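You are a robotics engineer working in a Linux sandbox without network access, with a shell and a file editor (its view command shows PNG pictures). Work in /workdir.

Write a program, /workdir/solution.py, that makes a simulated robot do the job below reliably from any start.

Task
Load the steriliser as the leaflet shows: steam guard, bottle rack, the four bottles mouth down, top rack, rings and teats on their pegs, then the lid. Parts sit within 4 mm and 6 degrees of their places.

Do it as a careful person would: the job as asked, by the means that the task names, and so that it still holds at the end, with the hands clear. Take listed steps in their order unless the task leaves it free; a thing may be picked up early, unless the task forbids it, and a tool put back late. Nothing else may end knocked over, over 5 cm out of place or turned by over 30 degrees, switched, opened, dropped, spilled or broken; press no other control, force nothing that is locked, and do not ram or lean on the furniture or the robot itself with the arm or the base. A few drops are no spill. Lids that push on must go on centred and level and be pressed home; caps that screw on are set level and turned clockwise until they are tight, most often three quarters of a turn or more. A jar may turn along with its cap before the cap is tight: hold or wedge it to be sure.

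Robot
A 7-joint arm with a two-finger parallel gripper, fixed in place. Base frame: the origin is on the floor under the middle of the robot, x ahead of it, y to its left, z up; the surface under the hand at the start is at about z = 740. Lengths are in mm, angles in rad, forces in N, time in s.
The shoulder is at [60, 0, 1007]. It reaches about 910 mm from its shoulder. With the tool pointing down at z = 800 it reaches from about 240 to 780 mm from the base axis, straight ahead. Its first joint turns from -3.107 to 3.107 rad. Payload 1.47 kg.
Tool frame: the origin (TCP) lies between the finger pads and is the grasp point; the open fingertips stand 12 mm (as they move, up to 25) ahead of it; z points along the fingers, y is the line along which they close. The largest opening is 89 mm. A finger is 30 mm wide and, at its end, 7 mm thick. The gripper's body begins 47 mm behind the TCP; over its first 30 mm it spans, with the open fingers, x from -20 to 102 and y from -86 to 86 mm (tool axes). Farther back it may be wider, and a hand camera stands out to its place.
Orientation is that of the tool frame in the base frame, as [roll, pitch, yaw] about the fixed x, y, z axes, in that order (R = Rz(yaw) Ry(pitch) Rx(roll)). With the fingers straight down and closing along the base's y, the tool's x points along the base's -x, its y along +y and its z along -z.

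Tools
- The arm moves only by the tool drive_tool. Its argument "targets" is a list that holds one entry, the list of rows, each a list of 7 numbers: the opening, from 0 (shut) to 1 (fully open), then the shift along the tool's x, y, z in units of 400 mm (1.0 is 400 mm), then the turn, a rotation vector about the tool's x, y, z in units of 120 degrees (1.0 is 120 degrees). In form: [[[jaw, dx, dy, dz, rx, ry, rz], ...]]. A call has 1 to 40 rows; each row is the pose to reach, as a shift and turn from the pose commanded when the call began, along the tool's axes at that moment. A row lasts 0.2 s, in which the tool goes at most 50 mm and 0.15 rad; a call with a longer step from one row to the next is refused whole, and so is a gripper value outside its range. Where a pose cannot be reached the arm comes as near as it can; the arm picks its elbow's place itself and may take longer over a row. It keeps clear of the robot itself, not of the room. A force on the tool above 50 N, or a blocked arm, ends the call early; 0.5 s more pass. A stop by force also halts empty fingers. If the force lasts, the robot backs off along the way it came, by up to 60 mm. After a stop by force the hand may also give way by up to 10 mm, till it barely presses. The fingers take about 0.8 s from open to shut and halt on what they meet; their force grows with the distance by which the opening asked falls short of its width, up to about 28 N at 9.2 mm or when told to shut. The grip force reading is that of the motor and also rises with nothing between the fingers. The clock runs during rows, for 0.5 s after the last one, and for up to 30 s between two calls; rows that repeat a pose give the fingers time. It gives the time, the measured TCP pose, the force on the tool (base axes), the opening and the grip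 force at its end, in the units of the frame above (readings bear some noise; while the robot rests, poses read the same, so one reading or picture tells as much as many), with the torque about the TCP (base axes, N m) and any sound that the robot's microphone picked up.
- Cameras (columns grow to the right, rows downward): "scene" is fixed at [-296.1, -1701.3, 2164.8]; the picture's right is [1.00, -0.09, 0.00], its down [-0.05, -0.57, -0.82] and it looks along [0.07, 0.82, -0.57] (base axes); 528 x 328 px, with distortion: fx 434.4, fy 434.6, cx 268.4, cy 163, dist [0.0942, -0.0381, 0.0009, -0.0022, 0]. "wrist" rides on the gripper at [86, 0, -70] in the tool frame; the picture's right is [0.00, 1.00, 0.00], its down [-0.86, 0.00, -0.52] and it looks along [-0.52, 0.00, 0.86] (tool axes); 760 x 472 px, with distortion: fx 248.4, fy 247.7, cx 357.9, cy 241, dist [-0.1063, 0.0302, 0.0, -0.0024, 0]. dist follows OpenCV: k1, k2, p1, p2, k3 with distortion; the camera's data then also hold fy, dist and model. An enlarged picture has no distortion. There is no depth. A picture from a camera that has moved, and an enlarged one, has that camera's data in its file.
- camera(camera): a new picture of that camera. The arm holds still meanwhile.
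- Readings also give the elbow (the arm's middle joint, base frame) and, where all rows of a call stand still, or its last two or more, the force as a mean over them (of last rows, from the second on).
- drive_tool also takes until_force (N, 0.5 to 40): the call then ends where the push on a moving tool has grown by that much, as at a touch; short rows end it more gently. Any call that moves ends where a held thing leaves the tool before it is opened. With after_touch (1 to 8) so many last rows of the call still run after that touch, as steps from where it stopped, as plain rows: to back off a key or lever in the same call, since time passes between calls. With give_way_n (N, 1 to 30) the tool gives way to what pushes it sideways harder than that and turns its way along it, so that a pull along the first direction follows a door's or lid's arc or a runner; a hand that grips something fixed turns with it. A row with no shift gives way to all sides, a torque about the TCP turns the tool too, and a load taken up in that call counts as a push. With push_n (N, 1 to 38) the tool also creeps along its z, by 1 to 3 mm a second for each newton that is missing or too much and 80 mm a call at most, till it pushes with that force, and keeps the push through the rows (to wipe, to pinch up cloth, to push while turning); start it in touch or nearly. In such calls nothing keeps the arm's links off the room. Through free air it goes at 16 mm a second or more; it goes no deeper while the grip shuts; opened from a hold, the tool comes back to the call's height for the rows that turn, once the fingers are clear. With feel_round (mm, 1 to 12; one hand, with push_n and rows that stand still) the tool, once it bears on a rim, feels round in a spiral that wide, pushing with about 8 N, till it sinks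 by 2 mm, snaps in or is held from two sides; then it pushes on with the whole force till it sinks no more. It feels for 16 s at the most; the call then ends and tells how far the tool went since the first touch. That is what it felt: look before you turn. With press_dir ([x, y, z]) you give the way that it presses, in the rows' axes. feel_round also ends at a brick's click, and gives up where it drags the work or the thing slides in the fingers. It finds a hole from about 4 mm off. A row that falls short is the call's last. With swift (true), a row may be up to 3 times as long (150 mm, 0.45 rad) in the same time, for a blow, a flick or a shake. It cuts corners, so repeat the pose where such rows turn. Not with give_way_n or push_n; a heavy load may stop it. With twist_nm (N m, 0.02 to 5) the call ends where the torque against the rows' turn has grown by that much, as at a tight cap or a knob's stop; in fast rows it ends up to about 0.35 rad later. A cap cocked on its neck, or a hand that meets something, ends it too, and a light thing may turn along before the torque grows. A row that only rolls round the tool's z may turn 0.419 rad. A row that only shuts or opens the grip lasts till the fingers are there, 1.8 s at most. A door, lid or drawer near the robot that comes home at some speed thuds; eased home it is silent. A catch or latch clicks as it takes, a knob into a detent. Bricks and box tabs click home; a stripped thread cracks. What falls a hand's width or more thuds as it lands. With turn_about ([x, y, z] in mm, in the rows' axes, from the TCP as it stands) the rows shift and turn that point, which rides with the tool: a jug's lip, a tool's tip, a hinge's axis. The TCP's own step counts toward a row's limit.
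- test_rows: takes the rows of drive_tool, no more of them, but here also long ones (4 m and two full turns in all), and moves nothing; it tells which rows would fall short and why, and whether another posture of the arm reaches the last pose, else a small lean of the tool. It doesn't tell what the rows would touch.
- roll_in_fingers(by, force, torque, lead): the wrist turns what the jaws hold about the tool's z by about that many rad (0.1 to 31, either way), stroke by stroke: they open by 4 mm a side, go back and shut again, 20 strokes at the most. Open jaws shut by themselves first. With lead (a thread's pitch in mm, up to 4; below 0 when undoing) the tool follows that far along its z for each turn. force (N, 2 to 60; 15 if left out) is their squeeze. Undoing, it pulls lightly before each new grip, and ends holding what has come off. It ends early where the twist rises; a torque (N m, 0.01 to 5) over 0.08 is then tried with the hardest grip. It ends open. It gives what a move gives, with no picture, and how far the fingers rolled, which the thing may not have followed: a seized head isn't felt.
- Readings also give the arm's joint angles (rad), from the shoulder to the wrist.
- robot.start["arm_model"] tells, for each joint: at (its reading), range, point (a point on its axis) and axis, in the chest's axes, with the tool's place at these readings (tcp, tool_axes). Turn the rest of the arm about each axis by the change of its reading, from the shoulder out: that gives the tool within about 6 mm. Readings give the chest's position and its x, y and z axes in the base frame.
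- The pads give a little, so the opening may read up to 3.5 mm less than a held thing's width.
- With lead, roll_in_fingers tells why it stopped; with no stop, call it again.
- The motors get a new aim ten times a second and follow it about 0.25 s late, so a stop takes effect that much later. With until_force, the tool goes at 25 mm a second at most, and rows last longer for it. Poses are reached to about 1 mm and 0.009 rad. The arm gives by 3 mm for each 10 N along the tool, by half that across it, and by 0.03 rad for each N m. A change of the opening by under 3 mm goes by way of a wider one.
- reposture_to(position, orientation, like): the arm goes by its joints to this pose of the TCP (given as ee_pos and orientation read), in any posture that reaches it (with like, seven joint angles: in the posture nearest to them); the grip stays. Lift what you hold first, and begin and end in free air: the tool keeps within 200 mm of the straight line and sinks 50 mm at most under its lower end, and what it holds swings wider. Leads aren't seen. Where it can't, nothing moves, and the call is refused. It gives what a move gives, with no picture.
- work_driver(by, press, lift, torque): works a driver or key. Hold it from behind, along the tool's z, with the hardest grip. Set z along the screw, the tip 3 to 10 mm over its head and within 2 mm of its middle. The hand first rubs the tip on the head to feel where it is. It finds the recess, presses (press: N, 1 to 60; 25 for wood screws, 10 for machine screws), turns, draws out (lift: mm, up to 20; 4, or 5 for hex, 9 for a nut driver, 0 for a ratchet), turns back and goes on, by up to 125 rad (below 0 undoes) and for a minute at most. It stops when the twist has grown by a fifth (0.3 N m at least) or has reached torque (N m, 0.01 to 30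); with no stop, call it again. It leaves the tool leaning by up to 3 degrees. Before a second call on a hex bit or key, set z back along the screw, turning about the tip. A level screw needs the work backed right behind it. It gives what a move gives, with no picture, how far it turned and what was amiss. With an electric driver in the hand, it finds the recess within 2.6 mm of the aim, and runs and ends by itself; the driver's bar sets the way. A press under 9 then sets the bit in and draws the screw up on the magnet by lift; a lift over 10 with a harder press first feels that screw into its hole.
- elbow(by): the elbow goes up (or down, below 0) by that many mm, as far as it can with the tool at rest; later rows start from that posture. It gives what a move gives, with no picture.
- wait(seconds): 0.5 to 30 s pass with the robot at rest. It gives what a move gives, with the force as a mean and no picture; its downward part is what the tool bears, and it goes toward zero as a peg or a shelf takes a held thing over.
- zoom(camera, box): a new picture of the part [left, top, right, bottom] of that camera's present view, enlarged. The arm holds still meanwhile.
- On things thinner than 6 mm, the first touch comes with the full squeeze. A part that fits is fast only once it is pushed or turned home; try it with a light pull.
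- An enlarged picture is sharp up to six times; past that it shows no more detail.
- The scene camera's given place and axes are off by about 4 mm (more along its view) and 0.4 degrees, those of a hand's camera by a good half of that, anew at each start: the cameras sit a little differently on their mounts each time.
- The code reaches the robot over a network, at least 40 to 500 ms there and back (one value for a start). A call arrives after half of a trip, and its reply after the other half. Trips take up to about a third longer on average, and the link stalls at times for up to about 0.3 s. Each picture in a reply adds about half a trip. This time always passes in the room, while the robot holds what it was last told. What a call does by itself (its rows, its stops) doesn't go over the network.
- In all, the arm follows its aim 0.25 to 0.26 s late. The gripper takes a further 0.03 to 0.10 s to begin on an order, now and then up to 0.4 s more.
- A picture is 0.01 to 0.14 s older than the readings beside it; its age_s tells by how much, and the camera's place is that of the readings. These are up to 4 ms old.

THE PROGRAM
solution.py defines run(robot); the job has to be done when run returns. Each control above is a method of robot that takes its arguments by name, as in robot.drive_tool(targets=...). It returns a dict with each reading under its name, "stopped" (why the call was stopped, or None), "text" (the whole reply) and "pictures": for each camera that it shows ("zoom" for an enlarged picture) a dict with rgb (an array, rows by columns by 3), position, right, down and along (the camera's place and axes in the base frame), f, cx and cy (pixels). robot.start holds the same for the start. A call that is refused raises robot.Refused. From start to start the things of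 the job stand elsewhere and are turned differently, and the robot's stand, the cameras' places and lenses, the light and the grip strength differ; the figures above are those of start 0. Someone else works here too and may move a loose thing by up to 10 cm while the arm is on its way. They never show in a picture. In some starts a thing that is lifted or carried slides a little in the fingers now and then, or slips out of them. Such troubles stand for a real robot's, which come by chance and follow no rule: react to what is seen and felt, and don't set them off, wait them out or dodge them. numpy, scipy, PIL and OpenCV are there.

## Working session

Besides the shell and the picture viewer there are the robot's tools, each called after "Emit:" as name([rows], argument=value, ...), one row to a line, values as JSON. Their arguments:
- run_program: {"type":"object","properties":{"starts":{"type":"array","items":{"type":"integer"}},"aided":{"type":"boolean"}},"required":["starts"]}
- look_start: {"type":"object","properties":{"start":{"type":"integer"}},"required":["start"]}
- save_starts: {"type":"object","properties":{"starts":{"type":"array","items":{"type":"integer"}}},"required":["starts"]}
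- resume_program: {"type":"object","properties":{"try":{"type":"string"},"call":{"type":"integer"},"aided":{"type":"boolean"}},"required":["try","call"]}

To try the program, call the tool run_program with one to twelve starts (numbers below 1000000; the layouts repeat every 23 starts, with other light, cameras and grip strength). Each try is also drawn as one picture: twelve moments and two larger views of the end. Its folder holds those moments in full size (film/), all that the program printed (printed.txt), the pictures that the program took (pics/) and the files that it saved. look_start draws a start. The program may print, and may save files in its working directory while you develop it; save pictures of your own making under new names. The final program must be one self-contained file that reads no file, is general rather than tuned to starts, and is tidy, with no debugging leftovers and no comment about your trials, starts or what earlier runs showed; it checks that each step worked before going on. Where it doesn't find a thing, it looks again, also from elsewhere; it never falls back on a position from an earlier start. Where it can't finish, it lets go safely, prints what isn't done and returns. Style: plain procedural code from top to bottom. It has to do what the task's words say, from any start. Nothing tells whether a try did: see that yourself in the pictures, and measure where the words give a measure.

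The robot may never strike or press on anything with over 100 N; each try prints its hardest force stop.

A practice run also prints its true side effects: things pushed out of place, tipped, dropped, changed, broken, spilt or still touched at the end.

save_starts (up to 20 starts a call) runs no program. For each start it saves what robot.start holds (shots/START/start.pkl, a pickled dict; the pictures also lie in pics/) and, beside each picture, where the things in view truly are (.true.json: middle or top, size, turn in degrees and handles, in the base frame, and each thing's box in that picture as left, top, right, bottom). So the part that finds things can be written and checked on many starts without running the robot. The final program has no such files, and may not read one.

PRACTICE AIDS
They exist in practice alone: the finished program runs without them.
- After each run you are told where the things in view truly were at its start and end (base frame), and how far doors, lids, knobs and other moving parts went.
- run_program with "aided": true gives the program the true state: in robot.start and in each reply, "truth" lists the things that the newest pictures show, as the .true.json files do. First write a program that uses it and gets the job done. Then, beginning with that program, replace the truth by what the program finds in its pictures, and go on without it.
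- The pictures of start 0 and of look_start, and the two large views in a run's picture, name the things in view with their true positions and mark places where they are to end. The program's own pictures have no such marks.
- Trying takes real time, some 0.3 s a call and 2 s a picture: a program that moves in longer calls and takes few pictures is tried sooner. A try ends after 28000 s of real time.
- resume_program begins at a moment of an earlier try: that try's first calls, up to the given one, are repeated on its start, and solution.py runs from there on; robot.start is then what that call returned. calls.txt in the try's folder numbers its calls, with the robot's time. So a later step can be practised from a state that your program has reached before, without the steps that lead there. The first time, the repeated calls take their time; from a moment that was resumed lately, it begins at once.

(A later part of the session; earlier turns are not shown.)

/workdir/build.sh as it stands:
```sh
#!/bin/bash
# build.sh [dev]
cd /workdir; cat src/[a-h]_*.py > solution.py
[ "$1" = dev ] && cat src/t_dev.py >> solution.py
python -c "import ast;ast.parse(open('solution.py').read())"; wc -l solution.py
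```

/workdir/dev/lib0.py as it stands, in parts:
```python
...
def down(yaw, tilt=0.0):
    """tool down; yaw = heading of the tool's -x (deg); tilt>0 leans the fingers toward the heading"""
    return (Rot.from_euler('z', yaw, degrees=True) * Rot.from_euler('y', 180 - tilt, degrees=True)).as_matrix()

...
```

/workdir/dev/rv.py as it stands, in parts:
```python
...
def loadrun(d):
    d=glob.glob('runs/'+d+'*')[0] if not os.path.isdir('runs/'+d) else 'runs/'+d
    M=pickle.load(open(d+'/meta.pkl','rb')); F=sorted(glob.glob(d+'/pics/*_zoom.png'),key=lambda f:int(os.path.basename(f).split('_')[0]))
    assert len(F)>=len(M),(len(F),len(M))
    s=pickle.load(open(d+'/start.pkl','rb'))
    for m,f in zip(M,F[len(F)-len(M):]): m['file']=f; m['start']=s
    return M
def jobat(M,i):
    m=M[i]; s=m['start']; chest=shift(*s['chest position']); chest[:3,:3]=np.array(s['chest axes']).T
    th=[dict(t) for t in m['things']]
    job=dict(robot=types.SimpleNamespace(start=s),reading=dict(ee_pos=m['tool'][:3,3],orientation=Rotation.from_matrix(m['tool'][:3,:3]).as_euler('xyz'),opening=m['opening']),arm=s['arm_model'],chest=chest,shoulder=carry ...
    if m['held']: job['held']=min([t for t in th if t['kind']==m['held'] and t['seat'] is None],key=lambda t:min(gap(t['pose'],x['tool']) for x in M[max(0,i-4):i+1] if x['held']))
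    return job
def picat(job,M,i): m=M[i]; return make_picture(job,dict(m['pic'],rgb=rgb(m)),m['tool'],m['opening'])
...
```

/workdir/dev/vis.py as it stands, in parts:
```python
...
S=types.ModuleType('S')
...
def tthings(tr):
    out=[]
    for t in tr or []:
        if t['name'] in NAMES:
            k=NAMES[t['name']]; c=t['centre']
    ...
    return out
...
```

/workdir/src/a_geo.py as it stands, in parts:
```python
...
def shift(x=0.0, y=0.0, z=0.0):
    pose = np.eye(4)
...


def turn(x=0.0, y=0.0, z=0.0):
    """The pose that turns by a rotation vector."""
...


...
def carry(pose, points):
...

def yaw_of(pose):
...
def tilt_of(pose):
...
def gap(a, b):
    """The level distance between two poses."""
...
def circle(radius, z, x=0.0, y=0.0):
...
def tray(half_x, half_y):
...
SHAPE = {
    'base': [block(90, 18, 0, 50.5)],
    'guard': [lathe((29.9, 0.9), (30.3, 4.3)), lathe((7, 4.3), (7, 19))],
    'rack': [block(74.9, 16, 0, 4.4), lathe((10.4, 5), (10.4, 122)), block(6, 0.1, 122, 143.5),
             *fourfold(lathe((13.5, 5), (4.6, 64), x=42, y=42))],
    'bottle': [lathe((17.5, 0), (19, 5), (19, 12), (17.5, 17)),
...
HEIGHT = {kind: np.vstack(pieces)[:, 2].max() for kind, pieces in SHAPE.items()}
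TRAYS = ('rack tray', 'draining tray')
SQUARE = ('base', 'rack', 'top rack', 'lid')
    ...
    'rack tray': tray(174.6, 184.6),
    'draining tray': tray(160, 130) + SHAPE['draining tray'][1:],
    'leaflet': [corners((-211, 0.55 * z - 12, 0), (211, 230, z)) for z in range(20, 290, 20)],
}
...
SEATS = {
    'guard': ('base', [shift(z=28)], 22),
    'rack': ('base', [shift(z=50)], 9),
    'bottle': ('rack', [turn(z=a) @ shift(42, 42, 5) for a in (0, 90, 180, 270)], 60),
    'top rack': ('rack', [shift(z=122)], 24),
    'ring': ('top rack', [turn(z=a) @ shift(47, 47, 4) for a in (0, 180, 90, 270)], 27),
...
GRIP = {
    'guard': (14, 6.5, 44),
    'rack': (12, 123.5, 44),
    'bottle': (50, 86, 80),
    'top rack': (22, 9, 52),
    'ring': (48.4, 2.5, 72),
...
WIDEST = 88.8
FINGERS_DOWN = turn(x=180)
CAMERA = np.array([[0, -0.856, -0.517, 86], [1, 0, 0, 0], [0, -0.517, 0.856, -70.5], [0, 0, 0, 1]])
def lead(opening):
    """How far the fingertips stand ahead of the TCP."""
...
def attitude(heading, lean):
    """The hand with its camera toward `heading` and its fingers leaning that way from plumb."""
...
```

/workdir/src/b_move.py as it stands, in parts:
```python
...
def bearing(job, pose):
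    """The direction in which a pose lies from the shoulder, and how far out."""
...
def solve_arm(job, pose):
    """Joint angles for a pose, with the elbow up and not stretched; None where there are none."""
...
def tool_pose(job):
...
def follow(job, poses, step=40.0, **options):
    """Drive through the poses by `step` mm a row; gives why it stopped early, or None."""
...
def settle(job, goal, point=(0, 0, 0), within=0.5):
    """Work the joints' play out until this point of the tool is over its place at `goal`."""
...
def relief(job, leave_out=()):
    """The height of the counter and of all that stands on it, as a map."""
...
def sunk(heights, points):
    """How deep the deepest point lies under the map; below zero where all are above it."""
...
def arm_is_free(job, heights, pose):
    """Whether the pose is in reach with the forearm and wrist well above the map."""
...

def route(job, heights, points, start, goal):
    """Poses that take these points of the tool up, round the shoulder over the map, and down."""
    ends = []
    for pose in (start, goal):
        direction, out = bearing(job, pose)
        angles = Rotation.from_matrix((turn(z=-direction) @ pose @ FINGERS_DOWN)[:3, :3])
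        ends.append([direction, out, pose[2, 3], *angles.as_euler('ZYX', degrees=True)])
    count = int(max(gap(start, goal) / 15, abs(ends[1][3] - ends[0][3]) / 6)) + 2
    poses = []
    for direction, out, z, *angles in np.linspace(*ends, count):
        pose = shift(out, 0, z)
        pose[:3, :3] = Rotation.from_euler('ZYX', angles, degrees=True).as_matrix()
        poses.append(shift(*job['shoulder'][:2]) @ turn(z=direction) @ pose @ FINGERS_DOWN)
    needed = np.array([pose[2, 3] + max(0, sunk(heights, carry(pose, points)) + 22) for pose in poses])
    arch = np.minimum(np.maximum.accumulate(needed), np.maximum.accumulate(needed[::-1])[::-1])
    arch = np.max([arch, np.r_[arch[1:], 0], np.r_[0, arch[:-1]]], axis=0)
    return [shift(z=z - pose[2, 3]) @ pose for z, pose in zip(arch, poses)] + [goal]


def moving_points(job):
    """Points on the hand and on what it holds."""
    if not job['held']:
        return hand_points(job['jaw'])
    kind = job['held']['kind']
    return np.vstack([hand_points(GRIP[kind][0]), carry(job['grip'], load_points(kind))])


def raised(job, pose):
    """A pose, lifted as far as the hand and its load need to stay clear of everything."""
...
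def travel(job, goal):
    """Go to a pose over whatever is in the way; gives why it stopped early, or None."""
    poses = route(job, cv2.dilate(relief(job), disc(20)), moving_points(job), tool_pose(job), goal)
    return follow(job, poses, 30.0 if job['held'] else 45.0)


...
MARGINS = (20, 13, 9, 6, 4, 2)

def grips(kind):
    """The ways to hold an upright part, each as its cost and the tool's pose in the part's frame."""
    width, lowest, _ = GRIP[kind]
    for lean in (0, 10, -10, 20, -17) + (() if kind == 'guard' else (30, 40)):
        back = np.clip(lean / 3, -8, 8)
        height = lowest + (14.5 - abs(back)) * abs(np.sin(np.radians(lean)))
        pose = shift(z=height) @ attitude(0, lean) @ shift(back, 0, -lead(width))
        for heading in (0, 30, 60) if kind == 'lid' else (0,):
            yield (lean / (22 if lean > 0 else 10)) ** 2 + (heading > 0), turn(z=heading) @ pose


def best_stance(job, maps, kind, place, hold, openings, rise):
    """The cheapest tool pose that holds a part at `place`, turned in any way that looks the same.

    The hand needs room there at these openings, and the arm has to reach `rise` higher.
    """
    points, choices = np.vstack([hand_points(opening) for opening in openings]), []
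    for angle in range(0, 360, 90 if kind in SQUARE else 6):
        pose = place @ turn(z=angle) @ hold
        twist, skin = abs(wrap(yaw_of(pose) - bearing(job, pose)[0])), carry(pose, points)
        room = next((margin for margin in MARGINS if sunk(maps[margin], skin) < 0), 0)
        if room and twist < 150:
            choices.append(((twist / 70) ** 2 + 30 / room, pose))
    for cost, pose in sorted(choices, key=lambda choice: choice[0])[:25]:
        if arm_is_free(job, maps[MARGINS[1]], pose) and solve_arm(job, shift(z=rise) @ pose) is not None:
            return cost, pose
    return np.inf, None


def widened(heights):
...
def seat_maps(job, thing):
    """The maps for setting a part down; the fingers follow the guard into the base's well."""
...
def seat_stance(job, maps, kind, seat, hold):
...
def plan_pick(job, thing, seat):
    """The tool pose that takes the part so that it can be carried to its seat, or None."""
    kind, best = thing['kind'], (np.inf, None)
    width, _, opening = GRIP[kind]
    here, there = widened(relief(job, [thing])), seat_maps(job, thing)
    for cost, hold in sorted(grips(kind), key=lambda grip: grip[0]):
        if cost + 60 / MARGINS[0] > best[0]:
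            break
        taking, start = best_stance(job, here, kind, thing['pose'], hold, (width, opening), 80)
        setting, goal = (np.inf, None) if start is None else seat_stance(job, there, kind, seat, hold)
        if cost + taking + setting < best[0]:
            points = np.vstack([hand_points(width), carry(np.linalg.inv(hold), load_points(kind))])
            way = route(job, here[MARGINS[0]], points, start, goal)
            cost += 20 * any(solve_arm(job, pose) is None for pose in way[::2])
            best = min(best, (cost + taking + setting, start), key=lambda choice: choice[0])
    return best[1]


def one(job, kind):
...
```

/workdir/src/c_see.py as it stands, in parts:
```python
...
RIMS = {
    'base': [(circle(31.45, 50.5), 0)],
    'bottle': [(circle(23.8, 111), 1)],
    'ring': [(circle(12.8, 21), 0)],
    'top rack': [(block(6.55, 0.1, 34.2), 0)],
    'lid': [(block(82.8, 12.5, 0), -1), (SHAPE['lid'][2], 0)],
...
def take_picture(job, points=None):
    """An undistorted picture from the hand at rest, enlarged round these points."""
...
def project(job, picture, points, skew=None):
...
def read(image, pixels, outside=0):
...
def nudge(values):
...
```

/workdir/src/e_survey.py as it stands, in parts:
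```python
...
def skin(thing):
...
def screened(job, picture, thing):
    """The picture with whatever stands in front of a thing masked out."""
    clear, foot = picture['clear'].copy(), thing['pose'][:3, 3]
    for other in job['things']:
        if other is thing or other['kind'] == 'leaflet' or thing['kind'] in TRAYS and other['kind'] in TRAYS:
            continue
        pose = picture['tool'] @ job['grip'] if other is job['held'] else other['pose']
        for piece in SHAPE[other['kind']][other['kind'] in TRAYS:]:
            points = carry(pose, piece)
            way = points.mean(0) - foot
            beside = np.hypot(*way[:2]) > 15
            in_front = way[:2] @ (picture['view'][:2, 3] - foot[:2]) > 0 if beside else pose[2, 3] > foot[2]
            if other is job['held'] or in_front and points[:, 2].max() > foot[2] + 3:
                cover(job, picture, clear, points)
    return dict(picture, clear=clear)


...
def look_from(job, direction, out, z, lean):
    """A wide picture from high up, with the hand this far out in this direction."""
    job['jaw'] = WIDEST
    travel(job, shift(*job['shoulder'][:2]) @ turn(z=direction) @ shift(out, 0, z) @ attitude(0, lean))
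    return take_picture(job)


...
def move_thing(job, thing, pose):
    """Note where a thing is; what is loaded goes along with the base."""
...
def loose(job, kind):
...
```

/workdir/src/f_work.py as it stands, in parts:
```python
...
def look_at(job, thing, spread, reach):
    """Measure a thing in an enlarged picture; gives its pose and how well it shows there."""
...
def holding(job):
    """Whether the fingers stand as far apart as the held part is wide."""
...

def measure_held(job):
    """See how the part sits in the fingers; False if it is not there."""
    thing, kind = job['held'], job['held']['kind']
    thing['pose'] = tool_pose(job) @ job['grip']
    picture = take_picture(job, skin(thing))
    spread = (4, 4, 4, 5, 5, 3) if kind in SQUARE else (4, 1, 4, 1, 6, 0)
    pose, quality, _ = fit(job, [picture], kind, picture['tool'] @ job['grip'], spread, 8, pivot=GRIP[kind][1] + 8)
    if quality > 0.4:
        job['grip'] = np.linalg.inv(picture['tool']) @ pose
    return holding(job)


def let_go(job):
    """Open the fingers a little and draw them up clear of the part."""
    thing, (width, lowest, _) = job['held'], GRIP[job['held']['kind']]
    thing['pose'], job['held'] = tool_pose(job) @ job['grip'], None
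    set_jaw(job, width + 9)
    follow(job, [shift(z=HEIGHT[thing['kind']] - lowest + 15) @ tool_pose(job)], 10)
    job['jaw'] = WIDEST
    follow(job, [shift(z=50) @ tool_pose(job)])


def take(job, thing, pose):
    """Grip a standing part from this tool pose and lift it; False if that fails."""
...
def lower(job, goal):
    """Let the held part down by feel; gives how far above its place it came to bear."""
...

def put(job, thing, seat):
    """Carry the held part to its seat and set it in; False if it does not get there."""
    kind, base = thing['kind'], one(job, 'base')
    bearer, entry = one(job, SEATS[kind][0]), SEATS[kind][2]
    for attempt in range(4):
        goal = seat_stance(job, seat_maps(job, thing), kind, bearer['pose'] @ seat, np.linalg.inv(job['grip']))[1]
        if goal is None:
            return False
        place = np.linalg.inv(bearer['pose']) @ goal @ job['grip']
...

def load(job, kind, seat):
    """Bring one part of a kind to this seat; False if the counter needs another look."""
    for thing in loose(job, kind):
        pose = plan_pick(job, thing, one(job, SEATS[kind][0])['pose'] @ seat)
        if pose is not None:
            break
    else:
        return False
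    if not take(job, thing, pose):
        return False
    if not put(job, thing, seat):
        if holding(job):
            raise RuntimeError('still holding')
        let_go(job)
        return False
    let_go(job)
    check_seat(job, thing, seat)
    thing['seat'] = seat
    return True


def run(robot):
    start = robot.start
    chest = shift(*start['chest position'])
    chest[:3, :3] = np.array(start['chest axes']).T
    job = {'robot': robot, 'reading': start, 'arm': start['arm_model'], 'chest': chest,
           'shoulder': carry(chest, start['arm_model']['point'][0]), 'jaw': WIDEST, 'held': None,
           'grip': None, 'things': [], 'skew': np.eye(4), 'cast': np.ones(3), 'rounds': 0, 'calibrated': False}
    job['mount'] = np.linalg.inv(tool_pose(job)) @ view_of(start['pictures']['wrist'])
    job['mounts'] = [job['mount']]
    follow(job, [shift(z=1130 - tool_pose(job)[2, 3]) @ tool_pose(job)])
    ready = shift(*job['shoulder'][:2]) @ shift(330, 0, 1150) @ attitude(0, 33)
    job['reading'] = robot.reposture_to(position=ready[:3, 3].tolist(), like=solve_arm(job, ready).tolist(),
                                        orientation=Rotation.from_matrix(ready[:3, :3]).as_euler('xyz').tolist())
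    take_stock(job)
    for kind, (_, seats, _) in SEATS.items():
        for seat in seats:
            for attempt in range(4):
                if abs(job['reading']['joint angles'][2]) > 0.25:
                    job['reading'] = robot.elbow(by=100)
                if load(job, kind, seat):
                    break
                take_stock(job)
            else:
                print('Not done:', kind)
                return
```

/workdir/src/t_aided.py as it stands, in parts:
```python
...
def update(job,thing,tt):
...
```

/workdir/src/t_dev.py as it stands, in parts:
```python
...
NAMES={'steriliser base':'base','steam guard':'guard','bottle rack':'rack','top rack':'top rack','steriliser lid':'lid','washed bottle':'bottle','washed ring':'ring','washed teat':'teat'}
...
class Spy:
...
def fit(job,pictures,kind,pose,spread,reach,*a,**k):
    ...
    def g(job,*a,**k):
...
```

View /workdir/view/a.png

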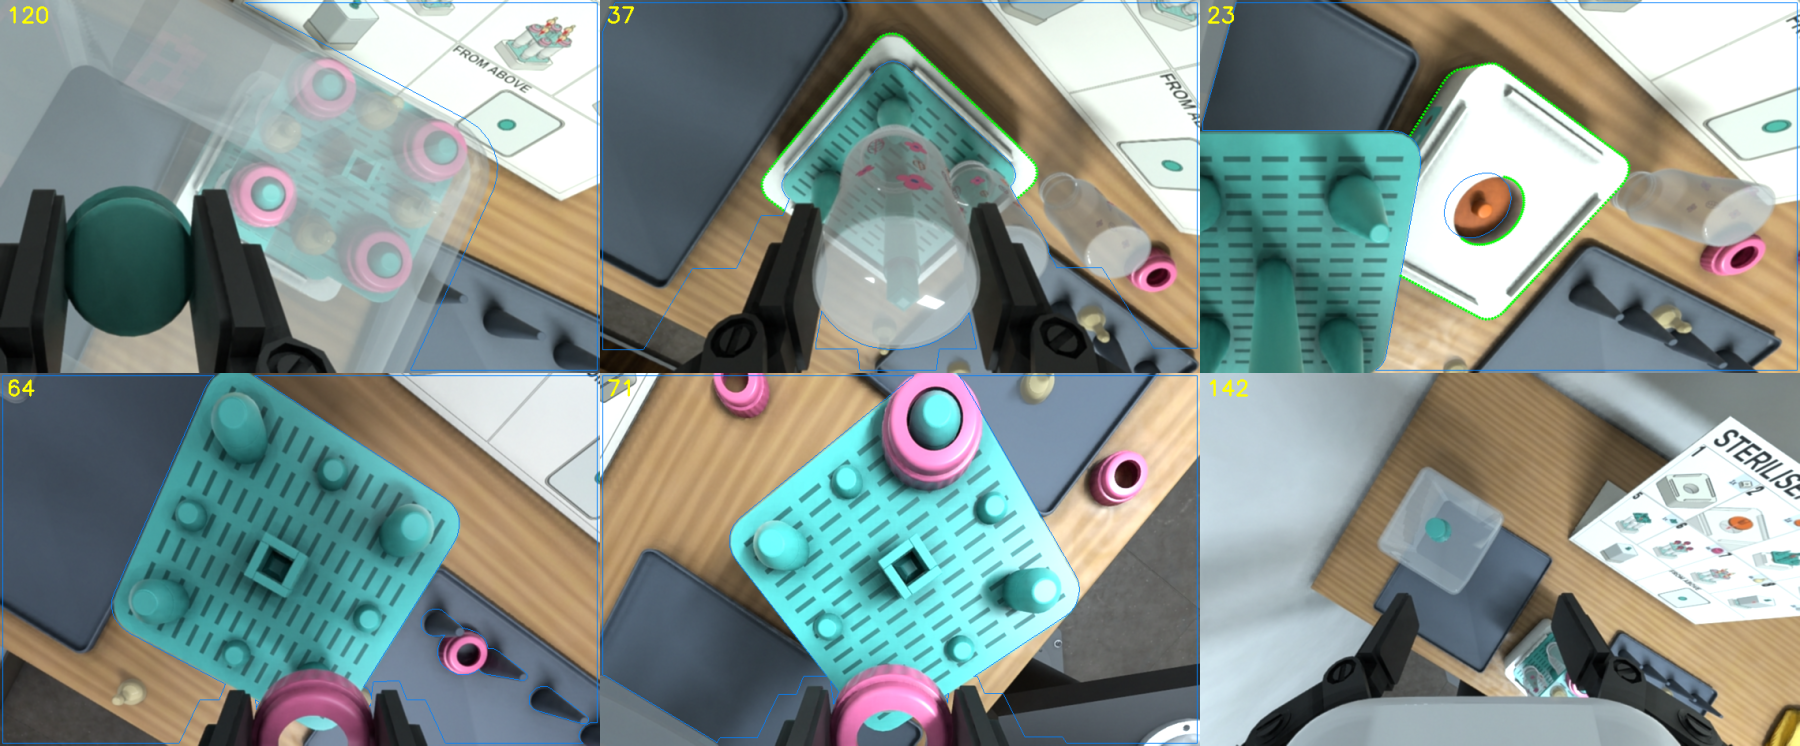

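```bash
cd /workdir && export OMP_NUM_THREADS=1 && cat > dev/events.py <<'EOF'
from rv import *
def events(d):
    M=loadrun(d); last=[]; out=[]
    for i,m in enumerate(M):
        for t in m['truth'] or []:
            k=NAMES.get(t['name'],t['name']); c=np.array(t['centre'],float)
            if m['held']==k and np.linalg.norm(c-carry(m['tool']@m['grip'],(0,0,HEIGHT[k]/2)))<30:
                e=c-carry(m['tool']@m['grip'],(0,0,HEIGHT[k]/2))-[0,0,{'lid':-1.3,'ring':-1,'rack':1}.get(k,0)]
                if np.linalg.norm(e)>2.5 or t['tilt']>3: out.append('p%d in hand %s %s tilt %s'%(i,k,carry(turn(z=-yaw_of(m['tool'])),e).round(1),t['tilt']))
                near=[u for u in last if u['k']==k and u['i']>=i-3 and np.linalg.norm(u['c']-c)<45]
                last=[u for u in last if not any(u is v for v in near)]
                continue
            cs=[u for u in last if u['k']==k and u['i']<i]
            same=[u for u in cs if np.linalg.norm(u['c']-c)<2.5]
            if same: same[0].update(c=c,i=i); continue
            if i>14 and m['tag']!='look_at' or i>14 and not (M[i-1]['held']==k):
                u=min(cs,key=lambda u:np.linalg.norm(u['c']-c),default=None)
                out.append('p%d new %s %s tilt %s nearest %s'%(i,k,c,t.get('tilt'),u and (u['c'],'p%d'%u['i'])))
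                if u and np.linalg.norm(u['c']-c)<15: u.update(c=c,i=i); continue
            last.append(dict(k=k,c=c,i=i))
    return out
if __name__=='__main__':
    for d in sys.argv[1:]:
        print(d); print('\n'.join('  '+e for e in events(d)[:14]))
EOF
python dev/events.py 010_start3 010_start5 010_start6 010_start7; grep -h "TEXT\|STOP" runs/010_*/log.txt | cut -c1-220; for n in 3 5 6 7; do grep "< lower" runs/010_start$n/log.txt | awk '{printf "%.1f ",$6}'; echo; done; grep -h "check_seat q" runs/010_*/log.txt | awk '{print $5,$6,$7}' | sort | uniq -c | sort -k2 | awk '{printf "%s %s %s; ",$2,$3,$4}'
```

```text
010_start3
  p47 new steriliser leaflet [655. 558. 873.] tilt 0 nearest None
  p82 new yellow baby t-shirt [ 807. -224.  771.] tilt None nearest None
010_start5
  p120 in hand lid [-0.9 -0.4 -2.4] tilt 0
010_start6

010_start7
  p35 in hand bottle [  1.6  -2.3 -15.5] tilt 2
  p36 in hand bottle [-3.3  0.1 -1.5] tilt 5
  p37 in hand bottle [-3.3  0.1 -1.5] tilt 5
  p38 in hand bottle [-3.3  0.1 -1.4] tilt 6
 148 #99  p22  TEXT drive_tool 74.6, 1147.9] out of reach, approached as far as the arm can: row 17 (row 17: the arm is stretched; short by 14.0 mm and 0.122 rad) joints allow a turn about the tool's z of: [2.793, -3.491
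0.4 1.0 -0.8 -1.4 -1.5 -0.6 0.2 -0.7 -1.7 -1.8 -0.8 -1.3 -1.9 -0.2 
-0.3 0.5 -0.6 -1.1 -0.8 -1.1 0.2 -1.5 -1.5 -1.4 -1.4 -1.5 0.0 -1.9 -1.3 
0.5 0.2 0.0 -1.0 -0.8 -0.5 0.7 
0.2 0.9 -1.5 1.1 -0.7 -0.4 0.8 -1.9 
bottle check_seat q0.51; bottle check_seat q0.80; bottle check_seat q0.86; bottle check_seat q0.87; bottle check_seat q0.89; bottle check_seat q0.90; bottle check_seat q0.92; bottle check_seat q0.93; bottle check_seat q0.94; bottle check_seat q0.95; bottle check_seat q0.96; guard check_seat q0.53; guard check_seat q0.54; guard check_seat q0.56; guard check_seat q0.74; rack check_seat q0.94; rack check_seat q0.95; rack check_seat q0.97; ring check_seat q0.97; ring check_seat q0.98; ring check_seat q0.99; ring check_seat q1.00; teat check_seat q0.96; teat check_seat q1.00; top rack check_seat; 
```

```bash
cd /workdir && export OMP_NUM_THREADS=1 && grep " p3[3-9] \| p40 " runs/010_start7/log.txt | cut -c1-150; python dev/rv.py 010_start7:34,35,36,37,38,39,40:bottle
```

```text
 223 #161 p33    fit bottle still_there q0.97 d [-0.4 -0.8 -0.4] [0. 0. 0.] true[0.7 0.3 0.4] tilt 0
 233 #169 p34    fit bottle still_there q0.86 d [-0.2 -0.1  0.5] [0. 0. 0.] true[ 1.   0.4 -0.1] tilt 0
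 239 #175 p35    fit bottle take q0.95 d [ 10.8  -0.8 -13.3] [-0.4 -5.7  0. ] true[-2.9 -1.  -1.9] tilt 2
 239 #175 p35  < take True F [-0.4, -0.1, 0.2] op 48.5
 239 #175 p35  > put bottle[855.8 225.6 764.7]
 247 #178 p36    fit base still_there q1.00 d [0.2 0.  0.2] [ 0.   0.  -0.1] true[-0.4 -0.3  3.3] tilt 0
 248 #180 p37    fit rack still_there q0.99 d [-0.2 -0.3 -0.2] [-0.   0.   0.1] true[-0.2  0.2 -0.8] tilt 0
 251 #183 p38    fit bottle put q0.75 d [-0.9 -0.   1.7] [-0.2  1.1  0. ] true[-3.3 -0.  -3.2] tilt 6
 256 #189 p38  > lower 
 262 #191 p38  < lower 1.116609311974571 F [1.0, -0.4, -0.3] op 48.5
 262 #191 p38  < put True F [1.0, -0.4, -0.3] op 48.5
 262 #191 p38  > let_go 
 266 #194 p38  < let_go None F [-0.7, 1.1, 0.2] op 88.5
 266 #194 p38  > check_seat bottle[291.2 329.5 798.3]
 267 #196 p39    fit bottle check_seat q0.51 d [-1.4 -1.  -0.2] [-0.2 -0.6 -0. ] true[-1.3  1.2 -3.1] tilt 0
 267 #196 p39  < check_seat True F [0.4, 0.3, -0.4] op 88.5
 268 #197 p39  > take bottle[717.7 -34.4 740. ]
 273 #200 p40    fit bottle still_there q0.93 d [ 0.1 -0.4  1.1] [0. 0. 0.] true[ 0.2 -0.3 -1.1] tilt 0
```

View /workdir/view/a.png

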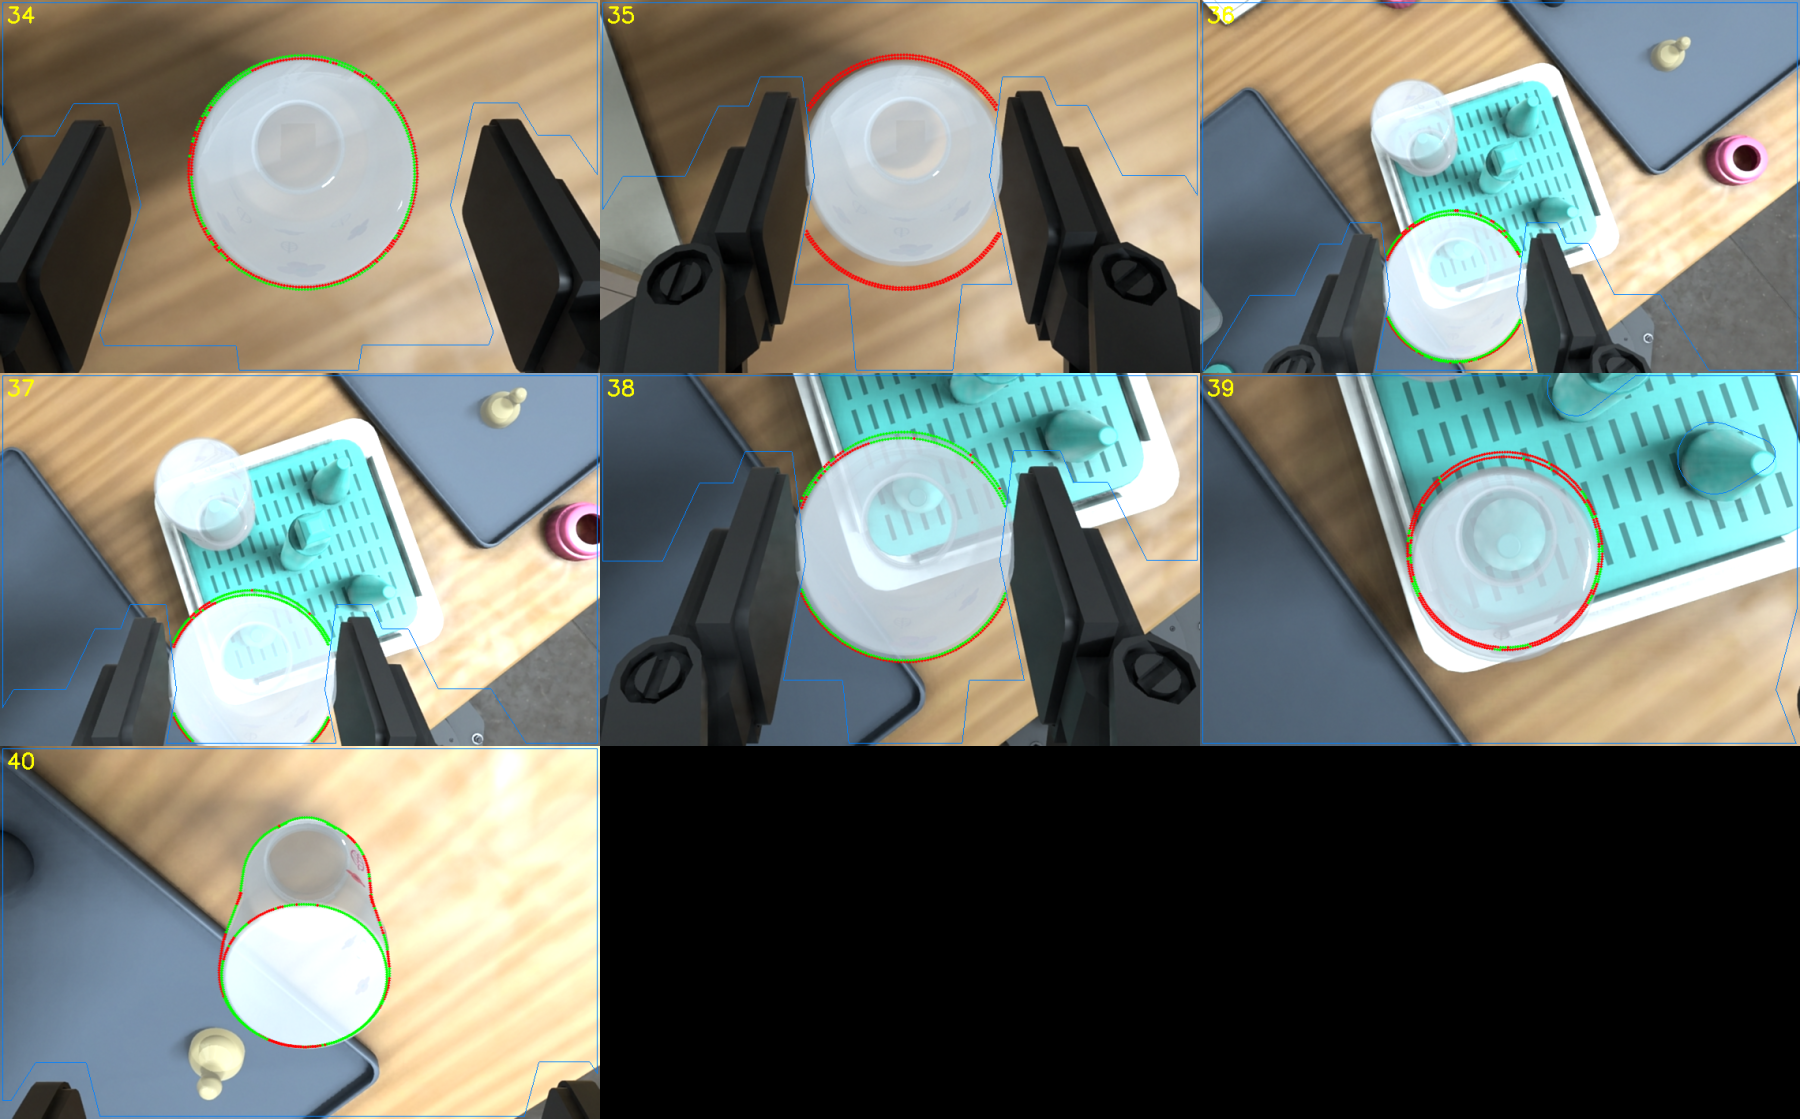

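```bash
cd /workdir && export OMP_NUM_THREADS=1 && cat dev/dim2.py | head -30 && python - <<'EOF'
import sys; sys.path.insert(0,'dev')
from rv import *
M=loadrun('010_start7'); ims=[]
for i in (34,35,38):
    job=jobat(M,i); pic=picat(job,M,i)
    t=min([t for t in tthings(M[i]['truth']) if t['kind']=='bottle'],key=lambda t:gap(t['pose'],M[i]['tool']))
    if i==34:
        pose=fit(job,[pic],'bottle',t['pose'],(2,2,.1,0,0,0),3)[0]
        rs=np.arange(10,22,0.5)
        for z in (0,5,17): print(z,[round(float(read(pic['rgb'],project(job,pic,carry(pose,circle(r,z)))[None])[0].mean()),0) for r in rs])
        print(rs)
EOF
```

```text
from vis import *
from scipy.optimize import least_squares
def gather(kind,tags,runs=('008_start0','008_start1','008_start2','008_start4'),most=40):
    out=[]
    for d in runs:
        M=load8(d); job,pose,q,B=cal8(int(d.split('start')[1]),M); off=pose[:3,3]-B[:3,3]; off[2]=0
        for m in M:
            tag,_,k=m['tag'].partition(' ')
            if k!=kind or tag not in tags: continue
            T=[t for t in tthings(m['truth']) if t['kind']==kind]
            if not T: continue
            t=min(T,key=lambda t:gap(t['pose'],m['tool']))
            if t['tilt']>1 or gap(t['pose'],m['tool'])>(60 if tag!='hover' else 15): continue
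            out.append([job,pic8(job,m),shift(*off)@t['pose']])
    return out[::max(1,len(out)//most)]
def tune(kind,data,fn,d0,fixed=(),reach=(4,2,1,0.6),prior=0.05):
    d=dict(d0); keys=[k for k in d if k not in fixed]; sq=kind in SQUARE or 'tray' in kind or kind=='leaflet'
    for rc in reach:
        S.SHAPE[kind],S.RIMS[kind]=fn(d); obs=[]; Q=[]
        for e in data:
            job,pic,p0=e; p,q,_=fit(job,[pic],kind,p0,(.04,.04,0,0,0,.1*sq) if 'tray' not in kind and kind!='leaflet' else (5,5,0,0,0,2),2); Q.append(q)
            sc=pic['f']/np.linalg.norm(pic['view'][:3,3]-p[:3,3])
            P,N,seen,g=find_edges(job,pic,kind,p,pic['clear'],max(2.5,rc*sc)); pcs=S.SHAPE[kind]+[r for r,_ in S.RIMS[kind]]
            uv=project(job,pic,carry(p,P)); dist=[]
            for pc in pcs: dist.append(abs(hd(project(job,pic,carry(p,pc)),uv)))
            obs.append((job,pic,p,seen[g][::2],np.argmin(dist,0)[g][::2],sc))
        x0=np.array([d0[k] for k in keys],float)
        def res(x):
            a,b=fn(dict(d,**dict(zip(keys,x)))); pcs=a+[r for r,_ in b]
            return np.concatenate([hd(project(job,pic,carry(p,pc)),seen[w==i])/sc for job,pic,p,seen,w,sc in obs for i,pc in enumerate(pcs) if (w==i).any()]+[(x-x0)*prior*np.sqrt(len(obs))])
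0 [148.0, 148.0, 148.0, 148.0, 148.0, 148.0, 147.0, 147.0, 147.0, 147.0, 147.0, 146.0, 146.0, 146.0, 147.0, 151.0, 154.0, 161.0, 166.0, 170.0, 164.0, 159.0, 160.0, 160.0]
5 [148.0, 148.0, 148.0, 148.0, 148.0, 148.0, 147.0, 147.0, 147.0, 147.0, 146.0, 146.0, 147.0, 147.0, 149.0, 153.0, 158.0, 165.0, 171.0, 164.0, 159.0, 160.0, 160.0, 159.0]
17 [148.0, 148.0, 148.0, 148.0, 147.0, 147.0, 147.0, 147.0, 147.0, 147.0, 147.0, 148.0, 149.0, 152.0, 157.0, 164.0, 164.0, 164.0, 161.0, 159.0, 159.0, 159.0, 159.0, 159.0]
[10.  10.5 11.  11.5 12.  12.5 13.  13.5 14.  14.5 15.  15.5 16.  16.5 17.  17.5 18.  18.5 19.  19.5 20.  20.5 21.  21.5]
```

```bash
cd /workdir && export OMP_NUM_THREADS=1 && cat > dev/t9.py <<'EOF'
from rv import *
D=[]
for d in ('010_start3','010_start5','010_start6','010_start7'):
    M=loadrun(d)
    for i,m in enumerate(M):
        if m['tag']=='measure_held' and m['held']=='bottle':
            t=min([t for t in tthings(m['truth']) if t['kind']=='bottle'],key=lambda t:np.linalg.norm(t['centre']-m['tool'][:3,3]))
            job=jobat(M,i); D.append((job,picat(job,M,i),t,round(np.degrees(np.arccos(-m['tool'][2,2])))))
for rims in ([],[(circle(16.9,17),-1)],[(circle(17.8,5),-1)],[(circle(17.8,5),0)]):
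    S.RIMS['bottle']=[(circle(23.8,111),1)]+rims; out={}; rng=np.random.default_rng(0)
    for job,pic,t,lean in D:
        if t['tilt']>1: continue
        G=shift(*t['pose'][:3,3])@turn(z=yaw_of(pic['tool']))
        for k in range(3):
            p0=G@shift(z=94)@nudge(np.r_[rng.uniform(-2,2),0,rng.uniform(0,8),0,rng.uniform(-5,5),0])@shift(z=-94)
            p,q,_=fit(job,[pic],'bottle',p0,(4,1,4,1,6,0),8,pivot=94)
            out.setdefault(lean>25,[]).append(np.r_[(np.linalg.inv(G)@p)[:3,3],tilt_of(p),q])
    for k,v in out.items(): v=np.array(v); print(len(rims) and rims[0][1],'axial' if k else 'oblique',len(v),'mean',v.mean(0),'sd',v.std(0))
EOF
python dev/t9.py
```

```text
0 oblique 84 mean [-0.21  0.09  1.67  0.88  0.8 ] sd [2.   0.42 2.74 1.33 0.16]
0 axial 6 mean [0.2  0.43 1.08 0.79 0.86] sd [0.83 0.16 2.19 0.6  0.11]
-1 oblique 84 mean [0.53 0.09 1.56 0.84 0.74] sd [2.02 0.43 2.4  1.18 0.14]
-1 axial 6 mean [0.58 0.47 0.67 1.1  0.77] sd [1.   0.1  2.69 0.82 0.08]
-1 oblique 84 mean [-0.12  0.14  1.6   0.81  0.76] sd [1.31 0.45 2.55 0.87 0.13]
-1 axial 6 mean [0.22 0.15 0.92 0.8  0.82] sd [0.75 0.33 2.12 0.55 0.06]
0 oblique 84 mean [0.47 0.06 1.56 0.85 0.79] sd [1.55 0.47 2.43 0.95 0.13]
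0 axial 6 mean [0.18 0.08 1.21 0.73 0.89] sd [0.71 0.39 1.96 0.51 0.1 ]
```

```bash
cd /workdir && python - <<'EOF'
p='src/c_see.py'; s=open(p).read()
s=s.replace("'bottle': [(circle(23.8, 111), 1)],","'bottle': [(circle(23.8, 111), 1), (circle(17.8, 5), -1)],")
open(p,'w').write(s)

p='src/a_geo.py'; s=open(p).read()
s=s.replace("""    'draining tray': tray(160, 130) + SHAPE['draining tray'][1:],
""","""    'draining tray': tray(160, 130) + [circle(radius, z, x, 80) for x in (-118.5, -39.5, 39.5, 118.5)
                                       for radius, z in ((14, 20), (11, 35), (8.5, 50), (6, 64))],
""")
open(p,'w').write(s)

p='src/b_move.py'; s=open(p).read()
old=s[s.index("def route("):s.index("def moving_points(")]
new='''def arch(job, heights, points, start, goal, inward):
    """Poses that take these points of the tool up, round the shoulder over the map, and down."""
    ends = []
    for pose in (start, goal):
        direction, out = bearing(job, pose)
        angles = Rotation.from_matrix((turn(z=-direction) @ pose @ FINGERS_DOWN)[:3, :3])
        ends.append([direction, out, pose[2, 3], *angles.as_euler('ZYX', degrees=True)])
    count = int(max((gap(start, goal) + 2 * inward) / 15, abs(ends[1][3] - ends[0][3]) / 6)) + 2
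    poses = []
    for share, (direction, out, z, *angles) in zip(np.linspace(0, 1, count), np.linspace(*ends, count)):
        pose = shift(out - inward * np.sin(np.pi * share), 0, z)
        pose[:3, :3] = Rotation.from_euler('ZYX', angles, degrees=True).as_matrix()
        poses.append(shift(*job['shoulder'][:2]) @ turn(z=direction) @ pose @ FINGERS_DOWN)
    needed = np.array([pose[2, 3] + max(0, sunk(heights, carry(pose, points)) + 22) for pose in poses])
    levels = np.minimum(np.maximum.accumulate(needed), np.maximum.accumulate(needed[::-1])[::-1])
    levels = np.max([levels, np.r_[levels[1:], 0], np.r_[0, levels[:-1]]], axis=0)
    return [shift(z=z - pose[2, 3]) @ pose for z, pose in zip(levels, poses)] + [goal]


def route(job, heights, points, start, goal):
    """The plainest arch that the arm can follow, and the number of its poses out of reach."""
    best = (None, np.inf)
    for inward in (0, 70, 140):
        poses = arch(job, heights, points, start, goal, inward)
        best = min(best, (poses, sum(solve_arm(job, pose) is None for pose in poses[::2])), key=lambda way: way[1])
        if best[1] == 0:
            break
    return best


'''
s=s.replace(old,new)
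s=s.replace("tool_pose(job), goal)\n    return follow(job, poses","tool_pose(job), goal)[0]\n    return follow(job, poses")
s=s.replace("""            way = route(job, here[MARGINS[0]], points, start, goal)
            cost += 20 * any(solve_arm(job, pose) is None for pose in way[::2])
""","""            cost += 20 * (route(job, here[MARGINS[0]], points, start, goal)[1] > 0)
""")
old=s[s.index("def grips("):s.index("def best_stance(")]
new='''def grips(kind):
    """The ways to hold an upright part, each as its cost and the tool's pose in the part's frame."""
    width, lowest, _ = GRIP[kind]
    for lean in (0, 10, -10, 20, -17) + (() if kind == 'guard' else (30, 40)):
        for aside in (0, 6, -6) if lean == 0 and kind in ('bottle', 'ring', 'teat') else (0,):
            back = np.clip(lean / 3, -8, 8)
            height = lowest + (14.5 - abs(back)) * abs(np.sin(np.radians(lean)))
            pose = shift(z=height) @ attitude(0, lean) @ shift(back + aside, 0, -lead(width))
            cost = (lean / (22 if lean > 0 else 10)) ** 2 + abs(aside) / 2
            for heading in (0, 30, 60) if kind == 'lid' else (0,):
                yield cost + (heading > 0), turn(z=heading) @ pose


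'''
s=s.replace(old,new)
open(p,'w').write(s)

p='src/e_survey.py'; s=open(p).read()
s=s.replace("""        if other is thing or other['kind'] == 'leaflet' or thing['kind'] in TRAYS and other['kind'] in TRAYS:
            continue
""","""        if other is thing or other['kind'] == 'leaflet' or other is job['held'] and other['kind'] == 'lid':
            continue
""")
open(p,'w').write(s)

p='src/f_work.py'; s=open(p).read()
old=s[s.index("def measure_held("):s.index("def let_go(")]
new='''def measure_held(job):
    """See how the part sits in the fingers, where it may have slid; False if it is not there."""
    thing, kind = job['held'], job['held']['kind']
    thing['pose'] = tool_pose(job) @ job['grip']
    picture, best = take_picture(job, skin(thing)), 0.4
    spread = (4, 4, 4, 5, 5, 3) if kind in SQUARE else (4, 1, 4, 1, 6, 0)
    expected = picture['tool'] @ job['grip']
    for slide in (0, 5, 10, 15):
        pose, quality, _ = fit(job, [picture], kind, shift(z=-slide) @ expected, spread, 6, pivot=GRIP[kind][1] + 8)
        if quality > best:
            job['grip'], best = np.linalg.inv(picture['tool']) @ pose, quality + 0.04
        if best > 0.95:
            break
    return holding(job)


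'''
s=s.replace(old,new)
old=s[s.index("def put("):s.index("def load(")]
new='''def find_stack(job, kind):
    """Look at the part of the steriliser that guides this kind; False if it is not in its place."""
    guide = one(job, 'top rack' if kind in ('ring', 'teat', 'lid') else 'base')
    pose, quality = look_at(job, guide, (8, 8, 1, 0, 0, 4), 8)
    if quality < 0.4:
        return False
    change = pose @ np.linalg.inv(guide['pose'])
    if guide['kind'] == 'base' or gap(pose, guide['pose']) > 2.5 or abs(yaw_of(change)) > 2:
        move_thing(job, one(job, 'base'), change @ one(job, 'base')['pose'])
    elif kind != 'lid':
        guide['pose'] = pose
    return True


def lookout(job, kind, goal):
    """A pose over a seat from which the camera sees past the held part to the steriliser."""
    asides = {'rack': [(-40, 170), (-40, -170), (-110, 0)], 'lid': [(-120, 0)]}
    asides['top rack'] = asides['rack']
    above = shift(z=SEATS[kind][2] + 30) @ goal
    views = [raised(job, shift(*carry(turn(z=yaw_of(goal)), (x, y, 0))) @ above) for x, y in asides.get(kind, [])]
    return min((view for view in views if arm_is_free(job, relief(job), view)),
               key=lambda view: gap(view, tool_pose(job)), default=above)


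def put(job, thing, seat):
    """Carry the held part to its seat and set it in; False if it does not get there."""
    kind = thing['kind']
    bearer, entry = one(job, SEATS[kind][0]), SEATS[kind][2]
    for attempt in range(4):
        goal = seat_stance(job, seat_maps(job, thing), kind, bearer['pose'] @ seat, np.linalg.inv(job['grip']))[1]
        if goal is None:
            return False
        place = np.linalg.inv(bearer['pose']) @ goal @ job['grip']
        if travel(job, lookout(job, kind, goal)) or not holding(job) or not find_stack(job, kind):
            return False
        place = bearer['pose'] @ place
        if travel(job, shift(z=entry + 8) @ place @ np.linalg.inv(job['grip'])) or not measure_held(job):
            return False
        goal = place @ np.linalg.inv(job['grip'])
        follow(job, [shift(z=entry + 4) @ goal], 10)
        settle(job, shift(z=entry + 4) @ goal, job['grip'][:3, 3], 0.4)
        if lower(job, goal) < 2:
            return True
        follow(job, [shift(z=entry + 10) @ goal], 10)
        if not measure_held(job):
            return False
    return False


def put_back(job, place):
    """Stand the held part where it was taken from."""
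    kind = job['held']['kind']
    goal = seat_stance(job, widened(relief(job)), kind, place, np.linalg.inv(job['grip']))[1]
    goal = place @ np.linalg.inv(job['grip']) if goal is None else goal
    if not travel(job, shift(z=20) @ goal):
        lower(job, goal)


def check_seat(job, thing, seat):
    """Whether a part that was let go sits in its seat."""
    kind = thing['kind']
    lean, distance = (31, 200) if kind == 'guard' else (10, 200)
    view = (shift(*carry(thing['pose'], (0, 0, HEIGHT[kind]))) @ attitude(yaw_of(tool_pose(job)), lean)
            @ shift(*-CAMERA[:3, 3] - distance * CAMERA[:3, 2]))
    if solve_arm(job, raised(job, view)) is not None:
        travel(job, raised(job, view))
    pose, quality = look_at(job, thing, (4, 4, 3, 3, 3, 2 if kind in SQUARE else 0), 6)
    miss = np.linalg.inv(one(job, SEATS[kind][0])['pose'] @ seat) @ pose
    if quality > 0.35:
        thing['pose'] = pose
    return quality > 0.35 and np.linalg.norm(miss[:3, 3]) < 4 and tilt_of(miss) < 6


'''
s=s.replace(old,new)
s=s.replace("""    if not take(job, thing, pose):
        return False
    if not put(job, thing, seat):
        if holding(job):
            raise RuntimeError('still holding')
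""","""    origin = thing['pose']
    if not take(job, thing, pose):
        return False
    if not put(job, thing, seat):
        if holding(job):
            put_back(job, origin)
""")
s=s.replace("""    job['jaw'] = WIDEST
    follow(job, [shift(z=50) @ tool_pose(job)])
""","""    job['jaw'] = WIDEST
""")
s=s.replace("""            else:
                print('Not done:', kind)
                return
""","""            else:
                print('Not done:', kind)
                return
""")
open(p,'w').write(s)
EOF
export OMP_NUM_THREADS=1; python - <<'EOF'
import sys; sys.path.insert(0,'dev')
from rv import *
import time
M=loadrun('010_start3'); job=jobat(M,145); t=loose(job,'teat')[0]; t0=time.time()
T=plan_pick(job,t,one(job,'top rack')['pose']@SEATS['teat'][1][3]); print(T, time.time()-t0)
M=loadrun('010_start5'); job=jobat(M,120); pic=picat(job,M,120); g=one(job,'top rack'); print(fit(job,[screened(job,pic,g)],'top rack',g['pose'],(8,8,1,0,0,4),8)[:2],g['pose'])
EOF
./build.sh dev
```

```text
[[  0.66   0.74  -0.12 609.88]
 [  0.73  -0.67  -0.13 171.  ]
 [ -0.17   0.    -0.98 792.07]
 [  0.     0.     0.     1.  ]] 3.0991954803466797
(array([[ -0.09,   1.  ,   0.  , 613.51],
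       [ -1.  ,  -0.09,  -0.  , 236.82],
       [ -0.  ,  -0.  ,   1.  , 912.03],
       [  0.  ,   0.  ,   0.  ,   1.  ]]), np.float64(0.2926829268292683)) [[ -0.09   1.     0.   613.81]
 [ -1.    -0.09  -0.   237.02]
 [ -0.    -0.     1.   911.98]
 [  0.     0.     0.     1.  ]]
1130 solution.py
```

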